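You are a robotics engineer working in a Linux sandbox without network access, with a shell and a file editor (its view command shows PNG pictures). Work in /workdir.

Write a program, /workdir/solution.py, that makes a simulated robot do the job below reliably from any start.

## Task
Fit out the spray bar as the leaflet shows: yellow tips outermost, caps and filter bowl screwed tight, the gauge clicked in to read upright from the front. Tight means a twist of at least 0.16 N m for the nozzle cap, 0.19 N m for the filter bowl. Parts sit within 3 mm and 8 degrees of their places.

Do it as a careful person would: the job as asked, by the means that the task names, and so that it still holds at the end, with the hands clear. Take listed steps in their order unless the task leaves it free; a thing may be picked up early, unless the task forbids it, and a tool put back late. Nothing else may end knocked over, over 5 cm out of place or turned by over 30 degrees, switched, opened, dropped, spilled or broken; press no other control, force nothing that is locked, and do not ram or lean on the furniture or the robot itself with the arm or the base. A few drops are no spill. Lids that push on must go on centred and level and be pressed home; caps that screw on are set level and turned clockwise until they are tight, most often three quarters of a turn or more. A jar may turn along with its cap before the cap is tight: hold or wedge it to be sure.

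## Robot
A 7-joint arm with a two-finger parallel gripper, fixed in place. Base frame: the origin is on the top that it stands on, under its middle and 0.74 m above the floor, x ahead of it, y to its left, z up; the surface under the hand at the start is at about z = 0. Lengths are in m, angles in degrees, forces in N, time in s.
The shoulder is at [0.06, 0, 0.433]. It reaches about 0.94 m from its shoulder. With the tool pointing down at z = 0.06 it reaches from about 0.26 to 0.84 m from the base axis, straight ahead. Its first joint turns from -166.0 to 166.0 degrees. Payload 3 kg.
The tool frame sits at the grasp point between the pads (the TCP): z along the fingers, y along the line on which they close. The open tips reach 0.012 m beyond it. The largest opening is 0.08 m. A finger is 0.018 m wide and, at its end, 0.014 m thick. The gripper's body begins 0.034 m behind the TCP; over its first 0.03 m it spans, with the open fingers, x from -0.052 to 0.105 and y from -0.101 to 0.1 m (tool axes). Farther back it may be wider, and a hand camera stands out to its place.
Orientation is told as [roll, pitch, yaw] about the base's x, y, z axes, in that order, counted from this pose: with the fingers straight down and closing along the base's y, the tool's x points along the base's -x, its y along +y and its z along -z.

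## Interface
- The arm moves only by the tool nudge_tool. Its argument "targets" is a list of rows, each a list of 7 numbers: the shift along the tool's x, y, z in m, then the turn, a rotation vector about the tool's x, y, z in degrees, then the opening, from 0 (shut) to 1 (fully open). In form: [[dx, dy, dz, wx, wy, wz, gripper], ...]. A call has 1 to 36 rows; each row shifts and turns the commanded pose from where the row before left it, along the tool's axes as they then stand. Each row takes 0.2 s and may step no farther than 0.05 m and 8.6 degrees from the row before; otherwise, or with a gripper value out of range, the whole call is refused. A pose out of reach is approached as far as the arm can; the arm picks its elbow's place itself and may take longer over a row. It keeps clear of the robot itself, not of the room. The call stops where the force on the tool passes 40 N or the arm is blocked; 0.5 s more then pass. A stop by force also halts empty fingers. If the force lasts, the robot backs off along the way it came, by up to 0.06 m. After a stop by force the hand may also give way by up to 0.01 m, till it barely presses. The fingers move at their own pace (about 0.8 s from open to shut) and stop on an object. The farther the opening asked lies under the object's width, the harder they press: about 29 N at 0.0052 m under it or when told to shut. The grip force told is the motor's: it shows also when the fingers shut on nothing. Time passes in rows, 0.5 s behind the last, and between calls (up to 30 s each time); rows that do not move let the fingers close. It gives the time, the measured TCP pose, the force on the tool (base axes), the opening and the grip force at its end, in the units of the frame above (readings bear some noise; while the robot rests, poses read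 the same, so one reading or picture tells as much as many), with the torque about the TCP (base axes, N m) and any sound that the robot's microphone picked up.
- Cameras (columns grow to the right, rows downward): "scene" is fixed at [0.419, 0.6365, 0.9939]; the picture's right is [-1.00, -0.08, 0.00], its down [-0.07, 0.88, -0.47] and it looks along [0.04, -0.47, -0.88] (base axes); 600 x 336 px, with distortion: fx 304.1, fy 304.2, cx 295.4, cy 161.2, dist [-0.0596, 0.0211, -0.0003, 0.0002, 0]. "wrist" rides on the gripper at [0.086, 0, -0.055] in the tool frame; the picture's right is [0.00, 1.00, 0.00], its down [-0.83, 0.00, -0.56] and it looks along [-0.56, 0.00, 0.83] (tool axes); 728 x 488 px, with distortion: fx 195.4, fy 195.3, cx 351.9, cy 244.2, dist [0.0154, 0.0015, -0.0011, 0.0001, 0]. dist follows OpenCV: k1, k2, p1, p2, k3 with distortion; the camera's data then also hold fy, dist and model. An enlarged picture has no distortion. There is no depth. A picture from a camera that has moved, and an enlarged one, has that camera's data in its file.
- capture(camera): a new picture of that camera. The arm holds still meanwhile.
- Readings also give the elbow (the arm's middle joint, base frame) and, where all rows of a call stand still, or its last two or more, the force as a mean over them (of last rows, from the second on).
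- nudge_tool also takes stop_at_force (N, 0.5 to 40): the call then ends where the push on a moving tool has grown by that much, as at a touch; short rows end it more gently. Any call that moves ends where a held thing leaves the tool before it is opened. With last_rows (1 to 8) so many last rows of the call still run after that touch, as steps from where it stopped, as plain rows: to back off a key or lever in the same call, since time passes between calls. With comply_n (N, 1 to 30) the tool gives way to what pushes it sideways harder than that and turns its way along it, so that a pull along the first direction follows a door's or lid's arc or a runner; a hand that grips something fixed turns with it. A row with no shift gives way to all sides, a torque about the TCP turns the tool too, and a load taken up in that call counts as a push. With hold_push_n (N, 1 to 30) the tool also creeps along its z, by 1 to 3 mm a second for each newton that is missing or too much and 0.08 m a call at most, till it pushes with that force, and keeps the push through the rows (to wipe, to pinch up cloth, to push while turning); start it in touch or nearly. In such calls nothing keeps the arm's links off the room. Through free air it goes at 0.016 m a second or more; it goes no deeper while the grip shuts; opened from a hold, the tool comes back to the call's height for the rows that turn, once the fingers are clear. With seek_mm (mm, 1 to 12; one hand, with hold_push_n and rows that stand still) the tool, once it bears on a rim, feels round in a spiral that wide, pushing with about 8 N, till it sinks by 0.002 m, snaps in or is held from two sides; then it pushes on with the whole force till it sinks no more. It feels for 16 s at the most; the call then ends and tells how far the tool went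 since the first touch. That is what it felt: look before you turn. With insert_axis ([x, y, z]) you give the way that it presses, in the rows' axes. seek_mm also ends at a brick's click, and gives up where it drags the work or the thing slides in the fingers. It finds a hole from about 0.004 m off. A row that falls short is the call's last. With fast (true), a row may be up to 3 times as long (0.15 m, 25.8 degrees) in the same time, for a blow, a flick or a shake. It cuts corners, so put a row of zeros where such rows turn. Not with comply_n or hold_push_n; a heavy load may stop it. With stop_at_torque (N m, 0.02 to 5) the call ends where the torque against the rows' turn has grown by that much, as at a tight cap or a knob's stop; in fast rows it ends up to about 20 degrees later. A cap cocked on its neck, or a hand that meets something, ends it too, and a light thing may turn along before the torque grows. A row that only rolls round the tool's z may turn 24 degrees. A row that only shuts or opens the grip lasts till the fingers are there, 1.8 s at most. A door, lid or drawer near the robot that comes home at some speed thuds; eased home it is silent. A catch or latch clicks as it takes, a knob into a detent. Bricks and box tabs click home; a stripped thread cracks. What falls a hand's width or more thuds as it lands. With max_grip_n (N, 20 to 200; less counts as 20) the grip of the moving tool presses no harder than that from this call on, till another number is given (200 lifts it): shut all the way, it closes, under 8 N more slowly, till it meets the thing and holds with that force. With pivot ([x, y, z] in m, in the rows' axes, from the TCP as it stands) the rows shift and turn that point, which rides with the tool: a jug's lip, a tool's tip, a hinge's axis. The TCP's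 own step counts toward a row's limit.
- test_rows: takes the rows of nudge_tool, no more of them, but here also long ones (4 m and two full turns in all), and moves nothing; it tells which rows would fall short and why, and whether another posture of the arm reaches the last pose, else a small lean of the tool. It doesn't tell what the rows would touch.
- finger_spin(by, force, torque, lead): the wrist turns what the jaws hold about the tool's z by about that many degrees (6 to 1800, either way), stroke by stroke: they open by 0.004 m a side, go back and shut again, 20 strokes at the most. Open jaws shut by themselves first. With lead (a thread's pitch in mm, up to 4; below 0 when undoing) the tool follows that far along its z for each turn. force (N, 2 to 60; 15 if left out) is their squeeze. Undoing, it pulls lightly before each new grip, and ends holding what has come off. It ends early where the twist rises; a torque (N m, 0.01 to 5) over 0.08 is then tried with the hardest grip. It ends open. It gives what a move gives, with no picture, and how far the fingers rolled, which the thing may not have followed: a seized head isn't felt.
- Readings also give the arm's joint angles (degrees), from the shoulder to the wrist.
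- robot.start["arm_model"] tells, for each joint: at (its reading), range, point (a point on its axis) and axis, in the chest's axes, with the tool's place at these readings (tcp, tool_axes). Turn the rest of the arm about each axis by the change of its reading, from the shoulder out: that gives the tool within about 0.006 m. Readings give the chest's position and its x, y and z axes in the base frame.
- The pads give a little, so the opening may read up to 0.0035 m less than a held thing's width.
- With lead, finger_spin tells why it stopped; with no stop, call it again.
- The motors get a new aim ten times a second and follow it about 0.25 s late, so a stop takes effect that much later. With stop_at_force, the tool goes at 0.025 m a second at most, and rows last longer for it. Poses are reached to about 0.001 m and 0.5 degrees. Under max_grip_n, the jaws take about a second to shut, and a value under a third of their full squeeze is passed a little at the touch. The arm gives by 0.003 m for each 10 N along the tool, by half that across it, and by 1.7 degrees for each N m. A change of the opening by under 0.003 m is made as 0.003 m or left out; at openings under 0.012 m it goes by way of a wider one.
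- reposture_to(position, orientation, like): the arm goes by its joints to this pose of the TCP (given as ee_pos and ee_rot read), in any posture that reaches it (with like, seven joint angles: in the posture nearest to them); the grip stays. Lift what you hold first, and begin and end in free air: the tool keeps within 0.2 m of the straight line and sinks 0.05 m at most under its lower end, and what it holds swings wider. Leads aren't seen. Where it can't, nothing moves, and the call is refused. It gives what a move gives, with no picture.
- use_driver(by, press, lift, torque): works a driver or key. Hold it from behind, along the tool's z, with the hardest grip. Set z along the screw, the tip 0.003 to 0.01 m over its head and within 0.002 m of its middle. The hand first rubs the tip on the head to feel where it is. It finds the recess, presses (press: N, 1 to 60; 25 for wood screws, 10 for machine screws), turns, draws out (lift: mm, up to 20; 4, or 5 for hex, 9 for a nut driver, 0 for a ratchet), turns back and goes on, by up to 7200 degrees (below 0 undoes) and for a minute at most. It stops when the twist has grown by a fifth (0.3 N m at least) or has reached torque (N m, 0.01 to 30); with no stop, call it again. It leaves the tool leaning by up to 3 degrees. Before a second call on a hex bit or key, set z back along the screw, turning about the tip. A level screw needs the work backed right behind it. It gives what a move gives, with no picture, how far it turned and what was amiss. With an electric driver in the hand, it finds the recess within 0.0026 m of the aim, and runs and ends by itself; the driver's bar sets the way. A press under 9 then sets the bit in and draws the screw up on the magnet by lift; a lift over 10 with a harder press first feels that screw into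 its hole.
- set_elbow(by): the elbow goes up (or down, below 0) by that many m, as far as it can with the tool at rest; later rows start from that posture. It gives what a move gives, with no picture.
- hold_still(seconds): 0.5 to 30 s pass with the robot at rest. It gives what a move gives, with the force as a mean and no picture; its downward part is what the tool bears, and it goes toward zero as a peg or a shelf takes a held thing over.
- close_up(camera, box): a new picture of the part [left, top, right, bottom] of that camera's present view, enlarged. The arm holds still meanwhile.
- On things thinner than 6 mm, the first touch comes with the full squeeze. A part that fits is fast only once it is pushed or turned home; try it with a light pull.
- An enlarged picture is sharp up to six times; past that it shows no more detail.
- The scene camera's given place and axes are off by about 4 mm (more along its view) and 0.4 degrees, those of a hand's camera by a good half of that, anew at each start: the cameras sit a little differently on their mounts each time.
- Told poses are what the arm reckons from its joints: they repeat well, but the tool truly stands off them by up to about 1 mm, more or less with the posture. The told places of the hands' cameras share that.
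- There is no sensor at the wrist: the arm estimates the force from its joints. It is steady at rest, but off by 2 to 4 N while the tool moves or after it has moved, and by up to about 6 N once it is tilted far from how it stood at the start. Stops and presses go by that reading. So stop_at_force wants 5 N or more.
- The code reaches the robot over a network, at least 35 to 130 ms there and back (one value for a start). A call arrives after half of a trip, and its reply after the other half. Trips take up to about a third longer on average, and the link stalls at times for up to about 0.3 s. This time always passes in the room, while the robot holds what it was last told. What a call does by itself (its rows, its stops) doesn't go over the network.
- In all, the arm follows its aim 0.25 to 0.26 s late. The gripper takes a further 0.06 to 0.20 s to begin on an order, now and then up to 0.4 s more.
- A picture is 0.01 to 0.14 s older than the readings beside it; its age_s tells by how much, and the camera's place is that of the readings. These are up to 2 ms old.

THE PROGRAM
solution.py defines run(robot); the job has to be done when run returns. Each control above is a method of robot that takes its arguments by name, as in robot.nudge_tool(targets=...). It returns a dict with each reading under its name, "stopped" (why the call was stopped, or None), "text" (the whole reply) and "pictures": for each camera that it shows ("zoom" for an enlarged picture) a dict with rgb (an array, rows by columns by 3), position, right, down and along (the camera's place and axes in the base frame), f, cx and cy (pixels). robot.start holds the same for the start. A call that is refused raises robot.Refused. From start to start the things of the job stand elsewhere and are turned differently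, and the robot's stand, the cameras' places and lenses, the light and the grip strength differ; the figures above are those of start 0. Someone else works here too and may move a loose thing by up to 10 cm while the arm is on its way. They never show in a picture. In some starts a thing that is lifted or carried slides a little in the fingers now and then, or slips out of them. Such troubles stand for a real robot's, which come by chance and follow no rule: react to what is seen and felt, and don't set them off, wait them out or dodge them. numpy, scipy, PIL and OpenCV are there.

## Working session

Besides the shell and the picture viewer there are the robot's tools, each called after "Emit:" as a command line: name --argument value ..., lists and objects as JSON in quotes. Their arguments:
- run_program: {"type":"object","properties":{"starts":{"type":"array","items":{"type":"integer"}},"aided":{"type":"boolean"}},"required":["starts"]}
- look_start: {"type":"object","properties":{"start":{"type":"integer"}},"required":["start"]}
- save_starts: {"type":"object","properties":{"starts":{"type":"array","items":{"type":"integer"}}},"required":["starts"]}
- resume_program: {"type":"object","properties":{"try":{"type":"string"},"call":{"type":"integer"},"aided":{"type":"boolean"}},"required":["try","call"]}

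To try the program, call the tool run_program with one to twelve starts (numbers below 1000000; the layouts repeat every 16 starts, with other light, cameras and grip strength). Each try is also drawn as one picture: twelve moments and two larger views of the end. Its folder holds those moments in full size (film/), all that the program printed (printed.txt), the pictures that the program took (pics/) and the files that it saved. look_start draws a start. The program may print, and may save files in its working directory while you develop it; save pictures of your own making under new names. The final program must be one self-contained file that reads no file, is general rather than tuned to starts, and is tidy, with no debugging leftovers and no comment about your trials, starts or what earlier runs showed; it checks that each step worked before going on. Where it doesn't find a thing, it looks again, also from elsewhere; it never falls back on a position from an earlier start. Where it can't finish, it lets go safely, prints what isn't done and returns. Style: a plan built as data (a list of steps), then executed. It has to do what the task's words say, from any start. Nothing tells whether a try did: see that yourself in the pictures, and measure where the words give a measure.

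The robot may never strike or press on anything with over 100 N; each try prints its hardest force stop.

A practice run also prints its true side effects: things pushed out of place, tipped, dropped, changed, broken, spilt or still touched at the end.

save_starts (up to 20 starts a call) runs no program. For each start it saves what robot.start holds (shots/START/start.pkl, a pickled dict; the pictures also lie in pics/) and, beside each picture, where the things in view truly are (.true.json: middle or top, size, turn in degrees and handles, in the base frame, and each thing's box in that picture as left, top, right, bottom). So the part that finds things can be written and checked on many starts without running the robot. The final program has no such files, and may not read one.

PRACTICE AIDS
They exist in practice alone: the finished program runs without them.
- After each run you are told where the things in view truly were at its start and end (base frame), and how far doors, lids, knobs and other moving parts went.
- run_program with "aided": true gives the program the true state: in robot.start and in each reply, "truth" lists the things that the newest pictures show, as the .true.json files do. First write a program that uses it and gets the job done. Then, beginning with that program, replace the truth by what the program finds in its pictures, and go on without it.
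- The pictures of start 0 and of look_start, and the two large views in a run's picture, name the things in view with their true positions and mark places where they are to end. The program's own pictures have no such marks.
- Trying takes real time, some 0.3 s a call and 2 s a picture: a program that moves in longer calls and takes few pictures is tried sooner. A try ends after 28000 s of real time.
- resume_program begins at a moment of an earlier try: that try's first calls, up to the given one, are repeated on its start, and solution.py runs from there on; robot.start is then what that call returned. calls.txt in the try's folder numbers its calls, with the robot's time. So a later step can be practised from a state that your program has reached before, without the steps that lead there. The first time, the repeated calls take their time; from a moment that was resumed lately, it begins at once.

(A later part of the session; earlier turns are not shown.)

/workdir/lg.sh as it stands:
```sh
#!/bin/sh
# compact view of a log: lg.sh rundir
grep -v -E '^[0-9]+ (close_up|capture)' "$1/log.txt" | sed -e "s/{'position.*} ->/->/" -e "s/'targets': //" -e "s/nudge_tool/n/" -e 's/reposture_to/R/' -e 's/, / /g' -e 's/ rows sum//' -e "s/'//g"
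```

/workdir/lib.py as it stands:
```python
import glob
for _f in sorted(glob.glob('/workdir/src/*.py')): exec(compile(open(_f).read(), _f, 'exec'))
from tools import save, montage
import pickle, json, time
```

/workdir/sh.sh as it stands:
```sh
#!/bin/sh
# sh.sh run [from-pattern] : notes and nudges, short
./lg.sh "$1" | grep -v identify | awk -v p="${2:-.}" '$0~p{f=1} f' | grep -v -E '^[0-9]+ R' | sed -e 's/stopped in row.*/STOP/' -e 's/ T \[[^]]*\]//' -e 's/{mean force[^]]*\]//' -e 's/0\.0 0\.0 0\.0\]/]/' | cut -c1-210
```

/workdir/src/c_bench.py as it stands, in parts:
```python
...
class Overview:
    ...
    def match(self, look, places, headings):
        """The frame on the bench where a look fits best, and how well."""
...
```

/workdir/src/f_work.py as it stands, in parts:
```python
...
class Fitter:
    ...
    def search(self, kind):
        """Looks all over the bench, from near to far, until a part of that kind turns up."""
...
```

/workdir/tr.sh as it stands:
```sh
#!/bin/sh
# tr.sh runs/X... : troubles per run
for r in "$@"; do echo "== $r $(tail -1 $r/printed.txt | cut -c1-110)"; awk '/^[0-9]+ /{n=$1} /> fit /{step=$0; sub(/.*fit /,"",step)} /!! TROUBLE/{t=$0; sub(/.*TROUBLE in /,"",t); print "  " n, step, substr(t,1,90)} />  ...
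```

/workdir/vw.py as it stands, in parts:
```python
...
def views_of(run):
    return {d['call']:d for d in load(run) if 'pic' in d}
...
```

View /workdir/v/a.png

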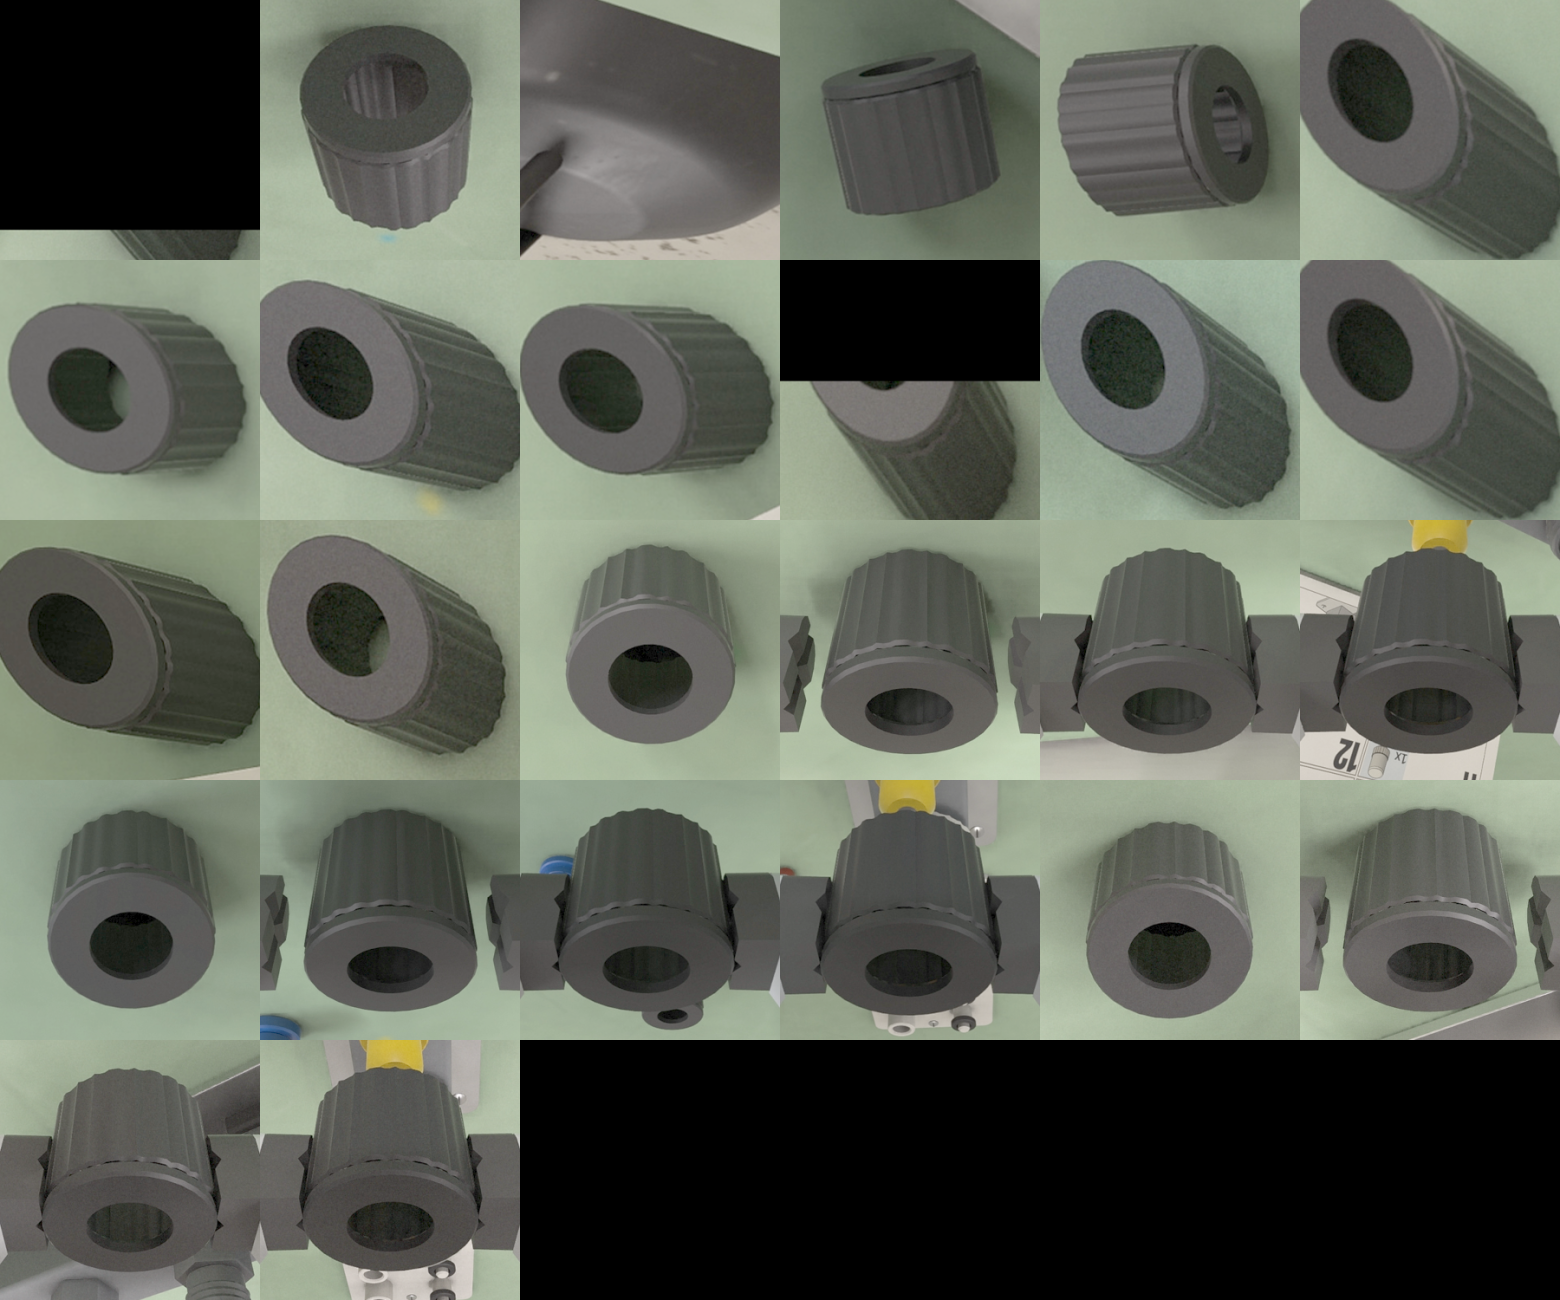

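```bash
cd /workdir && ./tr.sh runs/030_start6 runs/034_start4 runs/034_start11 runs/034_start13 runs/034_start14 runs/034_start8 | cut -c1-120; python - <<'E'
from vw import *
V=views_of('runs/030_start6'); last=None
for c,d in V.items():
    T=[(t['centre'],t['tilt']) for t in d['truth'] if 'cap' in t['name'] and t['tilt']>5]
    if T and T!=last: print(c,d['name'],T); last=T
E
grep -E "identify cap|choose \(cap" runs/030_start6/log.txt | cut -c1-170
```

```text
== runs/030_start6 
  569 (cap port 3) set_down
  635 (cap port 4) set_down
     x2
  767 (filter bowl neck) set_down
  835 REFUSED reposture_to {'position': [0.379, -0.236, 0.204], 'orientation': [-9.031, 16.198, 25.325], 'like': [-47.43
  835 REFUSED reposture_to {'position': [0.436, -0.126, 0.182], 'orientation': [-2.359, -13.307, 30.617], 'like': [-47.7
== runs/034_start4 Stopped because the cap does not go into place. Not done: cap on port 2, cap on port 3, cap on port 4
  294 REFUSED reposture_to {'position': [0.337, 0.064, 0.131], 'orientation': [-3.76, 4.404, 89.347], 'like': [14.525, 1
     x2
  326 (strainer port 4) set_down
  330 DROP in nudge_tool
  355 REFUSED reposture_to {'position': [0.304, -0.034, 0.19], 'orientation': [0.0, -47.549, 160.0], 'like': [-11.105, 9
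  587 REFUSED reposture_to {'position': [0.3, 0.098, 0.17], 'orientation': [-0.0, 0.2, -50.0], 'like': [73.262, 22.702, 
     x2
  607 (cap port 2) screw the cap does not come tight
  648 (cap port 2) put the cap does not go into place
     x3
  673 (cap port 2) set_down
  717 (cap port 2) put the cap does not go into place
     x3
  744 (cap port 2) set_down
  788 (cap port 2) put the cap does not go into place
  789 REFUSED reposture_to {'position': [0.3, 0.098, 0.17], 'orientation': [0.0, 0.4, 180.0], 'like': [-27.887, 21.491, 
     x2
  797 (cap port 2) put the cap has turned in the fingers
  798 (cap port 2) set_down
  799 REFUSED reposture_to {'position': [0.299, -0.242, 0.147], 'orientation': [-0.0, -21.636, -120.0], 'like': [29.814,
  841 (cap port 2) put the cap does not go into place
  842 REFUSED reposture_to {'position': [0.451, 0.186, 0.279], 'orientation': [27.676, -1.314, -47.523], 'like': [61.417
     x2
  843 REFUSED reposture_to {'position': [0.429, 0.163, 0.236], 'orientation': [7.807, 21.13, -125.037], 'like': [41.608,
  857 (cap port 2) put the cap does not go into place
  859 REFUSED reposture_to {'position': [0.3, 0.098, 0.145], 'orientation': [0.0, -0.0, 40.0], 'like': [-14.826, 8.477, 
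  859 REFUSED reposture_to {'position': [0.396, 0.14, 0.2], 'orientation': [-8.566, 14.172, 173.771], 'like': [18.837, 6
  859 REFUSED reposture_to {'position': [0.428, 0.159, 0.236], 'orientation': [12.602, 18.683, -114.642], 'like': [35.66
  861 REFUSED reposture_to {'position': [0.396, 0.14, 0.2], 'orientation': [-8.566, 14.172, 173.771], 'like': [18.837, 6
  874 (cap port 2) put the cap does not go into place
  875 (cap port 2) set_down
== runs/034_start11 
  375 (strainer port 4) put the strainer does not go into place
     x3
  401 (strainer port 4) set_down
  632 REFUSED reposture_to {'position': [0.385, -0.061, 0.137], 'orientation': [-0.001, -18.476, 169.998], 'like': [-10.
  632 REFUSED reposture_to {'position': [0.491, -0.079, 0.184], 'orientation': [6.471, -13.935, -0.981], 'like': [-17.94
  632 REFUSED reposture_to {'position': [0.486, -0.109, 0.207], 'orientation': [20.202, -4.126, -88.316], 'like': [-21.7
  740 (cap port 4) set_down
  838 (filter bowl neck) set_down
== runs/034_start13 
  343 (strainer port 4) put the strainer does not go into place
  514 REFUSED reposture_to {'position': [0.248, -0.359, 0.132], 'orientation': [7.164, -2.67, -112.703], 'like': [-65.78
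  724 (filter bowl neck) set_down
     x2
== runs/034_start14 
  482 (blue tip port 3) set_down
  483 REFUSED reposture_to {'position': [0.341, 0.138, 0.094], 'orientation': [-4.6, -1.9, -80.5], 'like': [27.786, 21.4
  719 (filter bowl neck) set_down
  744 (filter bowl neck) take the filter bowl is no longer where it was
     x2
  791 (filter bowl neck) set_down
     x4
== runs/034_start8 
  439 (seal port 4) put the seal has turned in the fingers
  454 press_home
  506 (blue tip port 3) take the arm fell short of the blue tip
  524 (blue tip port 3) set_down
  690 (cap port 4) set_down
639 measure_load [([0.141, -0.3, 0.09], 80)]
647 lower [([0.152, -0.301, 0.017], 90)]
667 measure_load [([0.151, -0.301, 0.081], 90)]
671 measure_load [([0.161, -0.301, 0.088], 11)]
  # identify cap(P[370.5, 547.6, 17.0]ax[-0.854, -0.52, -0.004] 0.356)
  # identify cap(P[307.3, -231.3, 1.2] 0.995)
  # identify cap(P[251.0, -321.5, 1.1] 1)
  # identify cap(P[210.9, 398.8, 16.4]ax[0.732, 0.681, 0.029] 0.228)
  # identify cap(P[168.2, -138.1, 1.4] 0.962)
  # identify cap(P[100.8, -198.9, 27.9]ax[0.0, 0.0, -1.0] 0.85)
  # choose (cap port 1) -> (capP[307.3, -231.3, 1.2] Way(at [307.3, -231.3, 21.6] h320 l-0 hov[0.0, 0.0, 71.0] c0.03 q[-43.0, 24.0, -0.0, 161.0, 0.0, -5.0, -3.0])) 1.5s
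  # choose (cap port 2) -> (capP[251.0, -321.5, 1.1] Way(at [251.0, -321.5, 21.5] h300 l-0 hov[0.0, 0.0, 71.0] c0.00 q[-59.0, 25.0, -0.0, 156.0, 0.0, -1.0, 1.0])) 2.2s
  # choose (cap port 3) -> (capP[168.2, -138.1, 1.4] Way(at [169.3, -139.4, 21.3] h310 l-30 hov[25.0, -29.0, 71.0] c1.44 q[-50.0, 19.0, -1.0, 164.0, -1.0, 27.0, -0.0])) 
  # identify cap(P[219.1, -280.4, 0.7] 0.915)
  # choose (cap port 3) -> (capP[219.1, -280.4, 0.7] Way(at [219.1, -280.4, 21.1] h300 l-0 hov[0.0, 0.0, 71.0] c0.16 q[-60.0, 23.0, -0.0, 164.0, 0.0, -7.0, -0.0])) 2.1s
  # choose (cap port 4) -> (capP[100.8, -198.9, 27.9]ax[0.0, 0.0, -1.0] Way(at [101.3, -201.5, 15.8] h280 l-50 hov[0.0, 0.0, 68.0] c1.06 q[-80.0, 29.0, 1.0, 151.0, 0.0, 5
  # identify cap(P[148.6, -286.0, 18.4]ax[0.177, -0.984, -0.01] 0.92)
  # choose (cap port 4) -> (capP[148.6, -286.0, 18.4]ax[0.177, -0.984, -0.01] Way(at [152.1, -305.6, 20.5] h280 l-48 hov[0.0, 0.0, 63.0] c0.03 q[-76.0, 35.0, 1.0, 132.0, 
  # identify cap(P[163.5, -308.2, 0.7] 0.979)
  # choose (cap port 4) -> (capP[163.5, -308.2, 0.7] Way(at [163.5, -308.2, 21.1] h290 l-0 hov[0.0, 0.0, 71.0] c0.13 q[-72.0, 23.0, -0.0, 164.0, 0.0, -7.0, -1.0])) 1.5s
```

```bash
cd /workdir && grep -h REFUSED runs/03[045]*/log.txt | sed -e "s/.*'like'://" | cut -c1-200 | awk '{r=$0; sub(/.*\} /,"",r); n[r]++; if(n[r]<9) print} END{for(k in n) print n[k], k}'; python - <<'E'
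import re,glob,numpy as np
Q=[]
for f in glob.glob('/workdir/runs/03[045]*/log.txt'):
    for l in open(f):
        if re.match(r'\d+ reposture',l): Q.append(eval(re.search(r"'like': (\[.*?\])",l)[1]))
Q=np.array(Q); print(len(Q),Q.min(0),Q.max(0),[(x,(Q[:,3]>x).sum()) for x in (160,164,166,168,170)])
E
```

```text
 [18.546, 20.212, 15.412, 157.161, 104.187, -11.133, -161.008]} it found no way there; nothing moved
 [18.546, 20.212, 15.412, 157.161, 104.187, -11.133, -161.008]} it found no way there; nothing moved
 [-47.421, 4.361, 12.8, 153.451, -42.818, 29.391, -22.266]} it found no way there; nothing moved
 [-47.911, 9.731, 34.5, 158.925, 45.891, 3.195, -90.083]} it found no way there; nothing moved
 [-47.911, 9.731, 34.5, 158.925, 45.891, 3.195, -90.083]} it found no way there; nothing moved
 [-47.43, 4.509, 12.806, 153.298, -42.837, 29.372, -22.299]} it found no way there; nothing moved
 [-47.715, 9.604, 34.203, 158.699, 46.231, 3.186, -90.7]} it found no way there; nothing moved
 [-10.287, 13.725, -0.291, 154.703, -0.212, 30.053, -180.359]} it found no way there; nothing moved
36 it found no way there; nothing moved
2379 [-118.601  -20.018 -106.998   40.053 -152.391  -24.087 -206.   ] [158.805  81.798  74.683 171.    153.466 111.927 112.397] [(160, np.int64(274)), (164, np.int64(135)), (166, np.int64(65)), (168, np.int64(42)), (170, np.int64(19))]
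```

```bash
cd /workdir && ./sh.sh runs/034_start11 "> fit .strainer port 4" | grep -v -E "notice|search|> look_at|> recover|> take|> lower|> put|^[0-9]+ hold" | head -32 | cut -c1-190; echo; ./sh.sh runs/034_start13 "> fit .strainer port 4" | grep -E "#" | grep -v -E "notice|search|> look_at|> recover|> take|> lower|> put" | head -16 | cut -c1-190
```

```text
  # > fit (strainer port 4)
  # choose (strainer port 4) -> (strainerP[852.8 276.5 -1.5] Way(at [851.2 276.0 38.4] h20 l30 hov[0.0 0.0 73.0] c1.05 q[19.0 71.0 1.0 63.0 0.0 16.0 -1.0])) 4.8s
345 n {1 [0.0 0.0 0.0 ] g 32.0} -> 454.7 [0.4169 -0.011 0.1261] [-0.3 -0.2 -0.1] F [0.0 1.4 1.9] gap 0.0317 0.1   } 
  # locate SredP[852.8 276.5 -1.5]->(P[850.8 276.5 -0.8] 0.912) TRUE strainer d[-0.8 -0.5 1.3] tilt 0 yaw 82.0
352 n {1 [1.3 0.6 -1.5 ] g 32.0} -> 462.4 [0.8497 0.2758 0.1127] [0.1 -29.8 19.9] F [-1.0 0.0 1.4] gap 0.0317 0.0    
353 n {7 [34.7 0.0 60.2 ] g 32.0 stop_at_force: 10} -> 465.8 [0.8486 0.2755 0.0429] [0.2 -29.8 19.9] F [0.2 -0.5 1.1] gap 0.0317 0.1    
354 n {2 [2.0 0.0 3.5 ] g 32.0 stop_at_force: 10} -> 466.7 [0.8488 0.2759 0.0385] [0.2 -29.7 19.9] F [-1.4 0.1 1.9] gap 0.0317 0.1    
  # locate SredP[850.8 276.5 -0.8]->(P[851.6 277.1 -0.0] 0.924) TRUE strainer d[-1.6 -1.1 0.5] tilt 0 yaw 82.0
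357 n {1 [-1.2 0.3 -0.2 ] g 32.0 stop_at_force: 10} -> 468.7 [0.8497 0.2763 0.0398] [0.2 -29.8 19.9] F [-1.3 0.3 1.7] gap 0.0317 0.1    
358 n {1 [0.0 0.0 0.0 ] g 0.0} -> 469.6 [0.8496 0.2764 0.0397] [0.1 -29.8 19.9] F [-1.3 0.3 1.8] gap 0.0196 25.9   } 
359 n {1 [-1.3 0.0 -2.2 ] g 0.0 stop_at_force: 18} -> 470.4 [0.8497 0.2765 0.0418] [0.1 -29.7 19.9] F [-0.5 -0.3 1.4] gap 0.0196 26.0    
360 n {1 [0.0 0.0 0.0 ] g 0.0} -> 471.2 [0.8498 0.2766 0.0421] [0.1 -29.8 19.9] F [-0.5 -0.3 1.4] gap 0.0196 25.9   } 
361 n {4 [-34.7 0.0 -60.2 ] g 0.0} -> 472.6 [0.85 0.2763 0.1113] [0.1 -29.9 19.9] F [-0.9 0.7 0.7] gap 0.0196 25.8    
  # measure_load like 0.98 d[0.1 0.0 -0.1] P[18.0 -0.0 35.6]ax[-0.497 -0.0 -0.868] lean 29.8 tilt 0.3 TRUE strainer d[-2.2 -1.2 -0.1] tilt 0 yaw 82.0
  # way_to_socket (port 4) -> Way(at [369.4 -58.2 89.8] h170 l30 hov[0.0 0.0 40.0] c0.37 q[-10.0 18.0 -0.0 149.0 -0.0 43.0 -180.0]) 
  # measure_load like 0.92 d[1.2 -0.1 -0.1] P[18.0 0.0 35.6]ax[-0.497 -0.0 -0.868] lean 29.8 tilt 0.1 TRUE strainer d[1.7 -0.4 0.2] tilt 0 yaw -128.0
  # locate SdarkP[367.3 -57.8 73.5]->(P[368.6 -58.0 73.2] 1) TRUE none
370 n {2 [7.1 -0.0 9.8 ] g 0.0} -> 483.6 [0.3707 -0.0579 0.1174] [0.1 -29.8 169.9] F [-1.7 0.6 1.7] gap 0.0196 26.0    
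371 n {7 [8.9 0.0 15.6 ] g 0.0 stop_at_force: 7.0} -> 484.9 [0.3708 -0.0582 0.1135] [0.1 -29.8 169.9] F [-0.9 -0.7 1.6] gap 0.0196 26.1 STOP
372 n {23 [13.3 -0.0 23.2 0.1 -0.0 -0.1] g 0.0 stop_at_force: 7.0} -> 486.1 [0.3708 -0.0582 0.1135] [0.1 -29.8 169.9] F [-0.5 -0.9 1.4] gap 0.0196 26.2 STOP
  # push_down (F[370.6 -58.3 89.8] h170.0 7) -> 0.0237 
373 n {1 [-2.2 0.0 -3.8 ] g 0.0 stop_at_force: 18} -> 486.8 [0.3705 -0.0582 0.118] [0.1 -29.8 169.9] F [-0.6 -0.4 0.7] gap 0.0196 26.0    
374 n {1 [0.0 0.0 0.0 ] g 0.0} -> 487.6 [0.3706 -0.0583 0.118] [0.1 -29.8 169.9] F [-0.7 -0.4 0.7] gap 0.0196 25.8   } 
375 n {1 [-6.0 0.0 -10.4 ] g 0.0} -> 488.4 [0.3701 -0.0581 0.1303] [0.1 -29.7 169.9] F [0.4 0.4 0.5] gap 0.0196 25.6    
  # !! TROUBLE in put the strainer does not go into place
  # way_to_socket (port 4) -> Way(at [368.9 -59.1 89.8] h140 l30 hov[0.0 0.0 40.0] c0.42 q[-25.0 17.0 9.0 151.0 14.0 40.0 -169.0]) 
  # measure_load like 0.91 d[1.1 -0.3 0.3] P[18.0 0.0 35.6]ax[-0.497 -0.0 -0.868] lean 29.8 tilt 0.3 TRUE strainer d[0.8 -1.3 0.4] tilt 0 yaw -158.0
  # locate SdarkP[367.3 -57.8 73.5]->(P[368.7 -58.9 73.1] 1) TRUE none
382 n {2 [7.5 -0.1 9.5 -0.0 -0.0 -0.0] g 0.0} -> 495.9 [0.3704 -0.0606 0.1174] [0.2 -30.0 140.0] F [-1.6 1.2 1.5] gap 0.0198 25.5    
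383 n {7 [8.9 0.0 15.6 ] g 0.0 stop_at_force: 7.0} -> 497.2 [0.3706 -0.0609 0.1134] [0.2 -30.0 140.0] F [-0.9 0.5 2.9] gap 0.0198 25.5 STOP
384 n {23 [13.3 -0.0 23.1 0.2 0.2 0.0] g 0.0 stop_at_force: 7.0} -> 498.4 [0.3706 -0.0609 0.1134] [0.2 -30.0 140.0] F [-1.4 0.6 2.9] gap 0.0198 26.1 STOP
  # push_down (F[370.3 -60.2 89.8] h140.0 7) -> 0.0236 

  # > fit (strainer port 4)
  # choose (strainer port 4) -> (strainerP[875.1 -197.5 -2.7] Way(at [873.4 -197.2 37.2] h350 l30 hov[0.0 0.0 75.0] c0.98 q[-15.0 71.0 3.0 64.0 0.0 16.0 -6.0])) 5.0s
  # locate SredP[875.1 -197.5 -2.7]->(P[875.4 -194.6 -1.2] 0.918) TRUE strainer d[-0.4 0.6 1.7] tilt 0 yaw 116.0
  # locate SredP[875.4 -194.6 -1.2]->(P[876.1 -195.4 -0.6] 0.904) TRUE strainer d[-1.1 1.4 1.1] tilt 0 yaw 116.0
  # measure_load like 0.90 d[-0.2 0.4 0.1] P[17.8 0.0 35.8]ax[-0.5 0.0 -0.866] lean 30.0 tilt 0.0 TRUE strainer d[-0.9 1.1 0.4] tilt 1 yaw 116.0
  # way_to_socket (port 4) -> Way(at [268.3 -301.7 89.9] h130 l30 hov[0.0 0.0 40.0] c0.37 q[-54.0 23.0 -1.0 140.0 -3.0 48.0 -182.0]) 
  # measure_load like 0.92 d[-0.2 1.3 -0.1] P[17.8 -0.0 35.8]ax[-0.5 -0.0 -0.866] lean 30.0 tilt 0.2 TRUE strainer d[1.3 -1.2 -0.4] tilt 1 yaw -104.0
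  # locate SdarkP[266.7 -299.7 73.5]->(P[267.2 -301.2 73.5] 1) TRUE none
  # push_down (F[268.8 -303.1 89.9] h130.0 7) -> 0.0223 
  # !! TROUBLE in put the strainer does not go into place
  # way_to_socket (port 4) -> Way(at [267.2 -302.2 89.9] h100 l30 hov[0.0 0.0 40.0] c0.40 q[-66.0 22.0 6.0 141.0 11.0 46.0 -169.0]) 
  # measure_load like 0.91 d[0.2 1.0 -0.5] P[17.8 0.0 35.8]ax[-0.5 -0.0 -0.866] lean 30.0 tilt 0.3 TRUE strainer d[0.1 -2.1 0.5] tilt 3 yaw -134.0
  # locate SdarkP[266.7 -299.7 73.5]->(P[266.9 -300.8 73.6] 1) TRUE none
  # push_down (F[267.3 -303.3 89.9] h100.0 7) -> 0.00367 
  # locate SredP[266.9 -300.8 50.0]->(P[266.4 -300.7 50.2]ax[0.007 -0.005 1.0] 1) TRUE strainer d[1.5 0.8 0.3] tilt 0 yaw -133.0
  # > fit (seal port 2)
```

```bash
cd /workdir && ls && wc -l src/*.py && cat build.sh && cat src/a_geometry.py
```

```text
__pycache__
build.sh
cal0.npy
cal_0.npy
cal_16.npy
cal_32.npy
cal_48.npy
dev_common.py
dev_wrap.py
e1.py
e2.py
e3.py
e4.py
ed.py
ex1.py
ex2.py
ex3.py
ex4.py
ex5.py
ex6.py
ex7.py
exbase.py
exlib.py
fitshape.py
fs2.py
lg.sh
lib.py
m1.py
m2.py
m3.py
m4.py
m5.py
m6.py
meas.py
mk.sh
off.py
pics
runs
sh.sh
sheet.py
shots
solution.py
src
src_bak1
src_bak2
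src_bak3
src_bak4
src_bak5
st.py
start0
t1.py
t10.py
t11.py
t12.py
t13.py
t14.py
t15.py
t16.py
t17.py
t18.py
t19.py
t2.py
t20.py
t21.py
t22.py
t23.py
t24.py
t25.py
t26.py
t27.py
t28.py
t29.py
t3.py
t30.py
t31.py
t32.py
t33.py
t34.py
t35.py
t4.py
t5.py
t6.py
t7.py
t8.py
t9.py
tools.py
tr.sh
v
vw.py
x_drop.py
x_four.py
x_gauge.py
x_last.py
x_probe.py
x_survey.py
x_tip.py
  186 src/a_geometry.py
  386 src/b_vision.py
  342 src/c_bench.py
  178 src/d_arm.py
  281 src/e_plan.py
  499 src/f_work.py
 1872 total
#!/bin/sh
# build.sh            -> dev build (logs);  build.sh extra.py -> dev build with an extra file;  build.sh final -> clean build
cd /workdir
if [ "$1" = final ]; then cat src/*.py > solution.py; else cat src/*.py dev_common.py dev_wrap.py "$@" > solution.py; fi
python -m py_compile solution.py
"""Fits out the pretreat spray bar: finds the parts with the wrist camera and puts them on in the leaflet's order."""
from contextlib import contextmanager, suppress
from dataclasses import dataclass, replace

import cv2
import numpy as np
from scipy import ndimage
from scipy.sparse.csgraph import dijkstra
from scipy.spatial.transform import Rotation

MM = 1e-3
UP = np.array([0., 0., 1.])
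TOOL_DOWN = np.diag([-1., 1., -1.])


class Trouble(Exception):
    """Something did not go as it should."""


# ---------------------------------------------------------------- geometry

def unit(vector):
    return vector / np.maximum(np.linalg.norm(vector, axis=-1, keepdims=True), 1e-12)


def turn(rotation_vector):
    """The matrix of a rotation vector given in degrees."""
    return Rotation.from_rotvec(rotation_vector, degrees=True).as_matrix()


def angle_between(a, b):
    return np.degrees(np.arccos(np.clip(unit(a) @ unit(b), -1, 1)))


def bearing(vector):
    return np.degrees(np.arctan2(vector[..., 1], vector[..., 0]))


def level(heading):
    """The level unit vector of a heading."""
    return np.array([np.cos(np.radians(heading)), np.sin(np.radians(heading)), 0.])


def tool_axes(heading, lean=0.):
    """Tool axes with the camera facing the heading and the fingers leaning that way from straight down."""
    return turn(UP * heading) @ turn([0, -lean, 0]) @ TOOL_DOWN


def lattice(*ranges):
    """All combinations of the ranges, one to a row."""
    return np.stack(np.meshgrid(*ranges, indexing='ij'), -1).reshape(-1, len(ranges))


@dataclass
class Frame:
    """An origin and three axes (columns)."""
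    origin: np.ndarray
    axes: np.ndarray

    @staticmethod
    def on_bench(x, y, heading):
        return Frame(np.array([x, y, 0.]), turn(UP * heading))

    def outer(self, points):
        return np.asarray(points) @ self.axes.T + self.origin

    def inner(self, points):
        return (np.asarray(points) - self.origin) @ self.axes

    def __matmul__(self, other):
        return Frame(self.outer(other.origin), self.axes @ other.axes)

    def inverse(self):
        return Frame(-self.origin @ self.axes, self.axes.T)

    def shifted(self, by):
        return Frame(self.origin + by, self.axes)


BASE = Frame(np.zeros(3), np.eye(3))


@dataclass
class Pose:
    """Where a round part is: the middle of its foot, and its axis from the foot to the head."""
    foot: np.ndarray
    axis: np.ndarray

    def at(self, height):
        return self.foot + self.axis * height

    def outer(self, frame):
        return Pose(frame.outer(self.foot), frame.axes @ self.axis)

    def inner(self, frame):
        return Pose(frame.inner(self.foot), self.axis @ frame.axes)

    @property
    def is_lying(self):
        return abs(self.axis[2]) < 0.9


class Box:
    def __init__(self, frame, low, high):
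        self.frame, self.low, self.high = frame, np.minimum(low, high), np.maximum(low, high)

    def distance(self, points):
        beyond = np.abs(self.frame.inner(points) - (self.low + self.high) / 2) - (self.high - self.low) / 2
        return np.linalg.norm(np.maximum(beyond, 0), axis=-1) + np.minimum(beyond.max(-1), 0)

    def hides(self, eye, points, margin=0.):
        """Which of the points lie behind the box, seen from the eye."""
        start = self.frame.inner(eye)
        way = self.frame.inner(points) - start + 1e-12
        a, b = (self.low - margin - start) / way, (self.high + margin - start) / way
        near, far = np.minimum(a, b).max(-1), np.maximum(a, b).min(-1)
        return (near < far) & (near < 1) & (far > 0)

    def grown(self, by):
        return Box(self.frame, self.low - by, self.high + by)

    def skin(self, pitch):
        """Points all over the surface."""
        points = lattice(*(np.linspace(a, b, int(np.ceil((b - a) / pitch)) + 1) for a, b in zip(self.low, self.high)))
        return self.frame.outer(points[(np.isclose(points, self.low) | np.isclose(points, self.high)).any(1)])


class Cylinder:
    def __init__(self, pose, radius, height):
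        self.pose, self.radius, self.height = pose, radius, height

    def distance(self, points):
        offset = points - self.pose.at(self.height / 2)
        along = offset @ self.pose.axis
        out = np.sqrt(np.maximum((offset * offset).sum(-1) - along ** 2, 0)) - self.radius
        over = np.abs(along) - self.height / 2
        return np.hypot(np.maximum(out, 0), np.maximum(over, 0)) + np.minimum(np.maximum(out, over), 0)

    def hides(self, eye, points, margin=0.):
        return self.distance(np.linspace(eye, points, 60)).min(0) < margin

    def skin(self, pitch):
        """Points all over the mantle."""
        across = unit(np.cross(self.pose.axis, [0.48, 0.64, 0.6]))
        angle, height = lattice(np.linspace(0, 2 * np.pi, 16, endpoint=False),
                                np.linspace(0, self.height, int(self.height / pitch) + 2)).T[..., None]
        return self.pose.at(height) + self.radius * (across * np.cos(angle) + np.cross(self.pose.axis, across) * np.sin(angle))


def clearance(points, obstacles):
    """The distance from each point to the nearest obstacle."""
    nearest = np.ones(points.shape[:-1])
    for obstacle in obstacles:
        nearest = np.minimum(nearest, obstacle.distance(points))
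    return nearest


# ---------------------------------------------------------------- the robot's own shape

PAD_MIDDLE, PAD_HALF = np.array([0., 0., 0.0034]), np.array([0.009, 0.04, 0.0086])
STAND = Box(BASE, (-0.22, -0.132, 0.062), (0.145, 0.222, 0.102))
ROBOT_BODY = [
    STAND,
    Box(BASE, (-0.10, -0.10, 0.10), (0.07, 0.10, 0.25)),
    Cylinder(Pose(np.array([0.06, 0., 0.10]), UP), 0.074, 0.40),
    Cylinder(Pose(np.array([0.06, 0., 0.10]), UP), 0.094, 0.13),  # the berth that the arm gives its own base
    Cylinder(Pose(np.array([-0.17, 0.17, 0.10]), UP), 0.05, 1.2),
]
HAND_BODY = [
    Box(BASE, (-0.021, -0.101, -0.055), (0.021, 0.101, -0.034)),
    Box(BASE, (-0.027, -0.103, -0.075), (0.027, 0.103, -0.055)),
    Box(BASE, (-0.032, -0.104, -0.106), (0.032, 0.104, -0.075)),
    Box(BASE, (-0.052, -0.016, -0.086), (-0.025, 0.016, -0.045)),
    Box(BASE, (0.03, -0.006, -0.098), (0.08, 0.006, -0.066)),
    Box(Frame(np.array([0.086, 0., -0.055]), turn([0, -34, 0])), (-0.015, -0.015, -0.028), (0.015, 0.015, 0.)),
]


def finger_boxes(gap):
    """The two fingers in the tool frame: pad, shank and root."""
    return [Box(BASE, (-half, side * (gap / 2 + inside), top), (half, side * (gap / 2 + outside), bottom))
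            for side in (-1, 1)
            for half, inside, outside, top, bottom in ((0.009, 0., 0.0145, -0.006, 0.012),
                                                       (0.010, 0.009, 0.022, -0.018, -0.006),
                                                       (0.011, 0.013, 0.027, -0.034, -0.018))]
```

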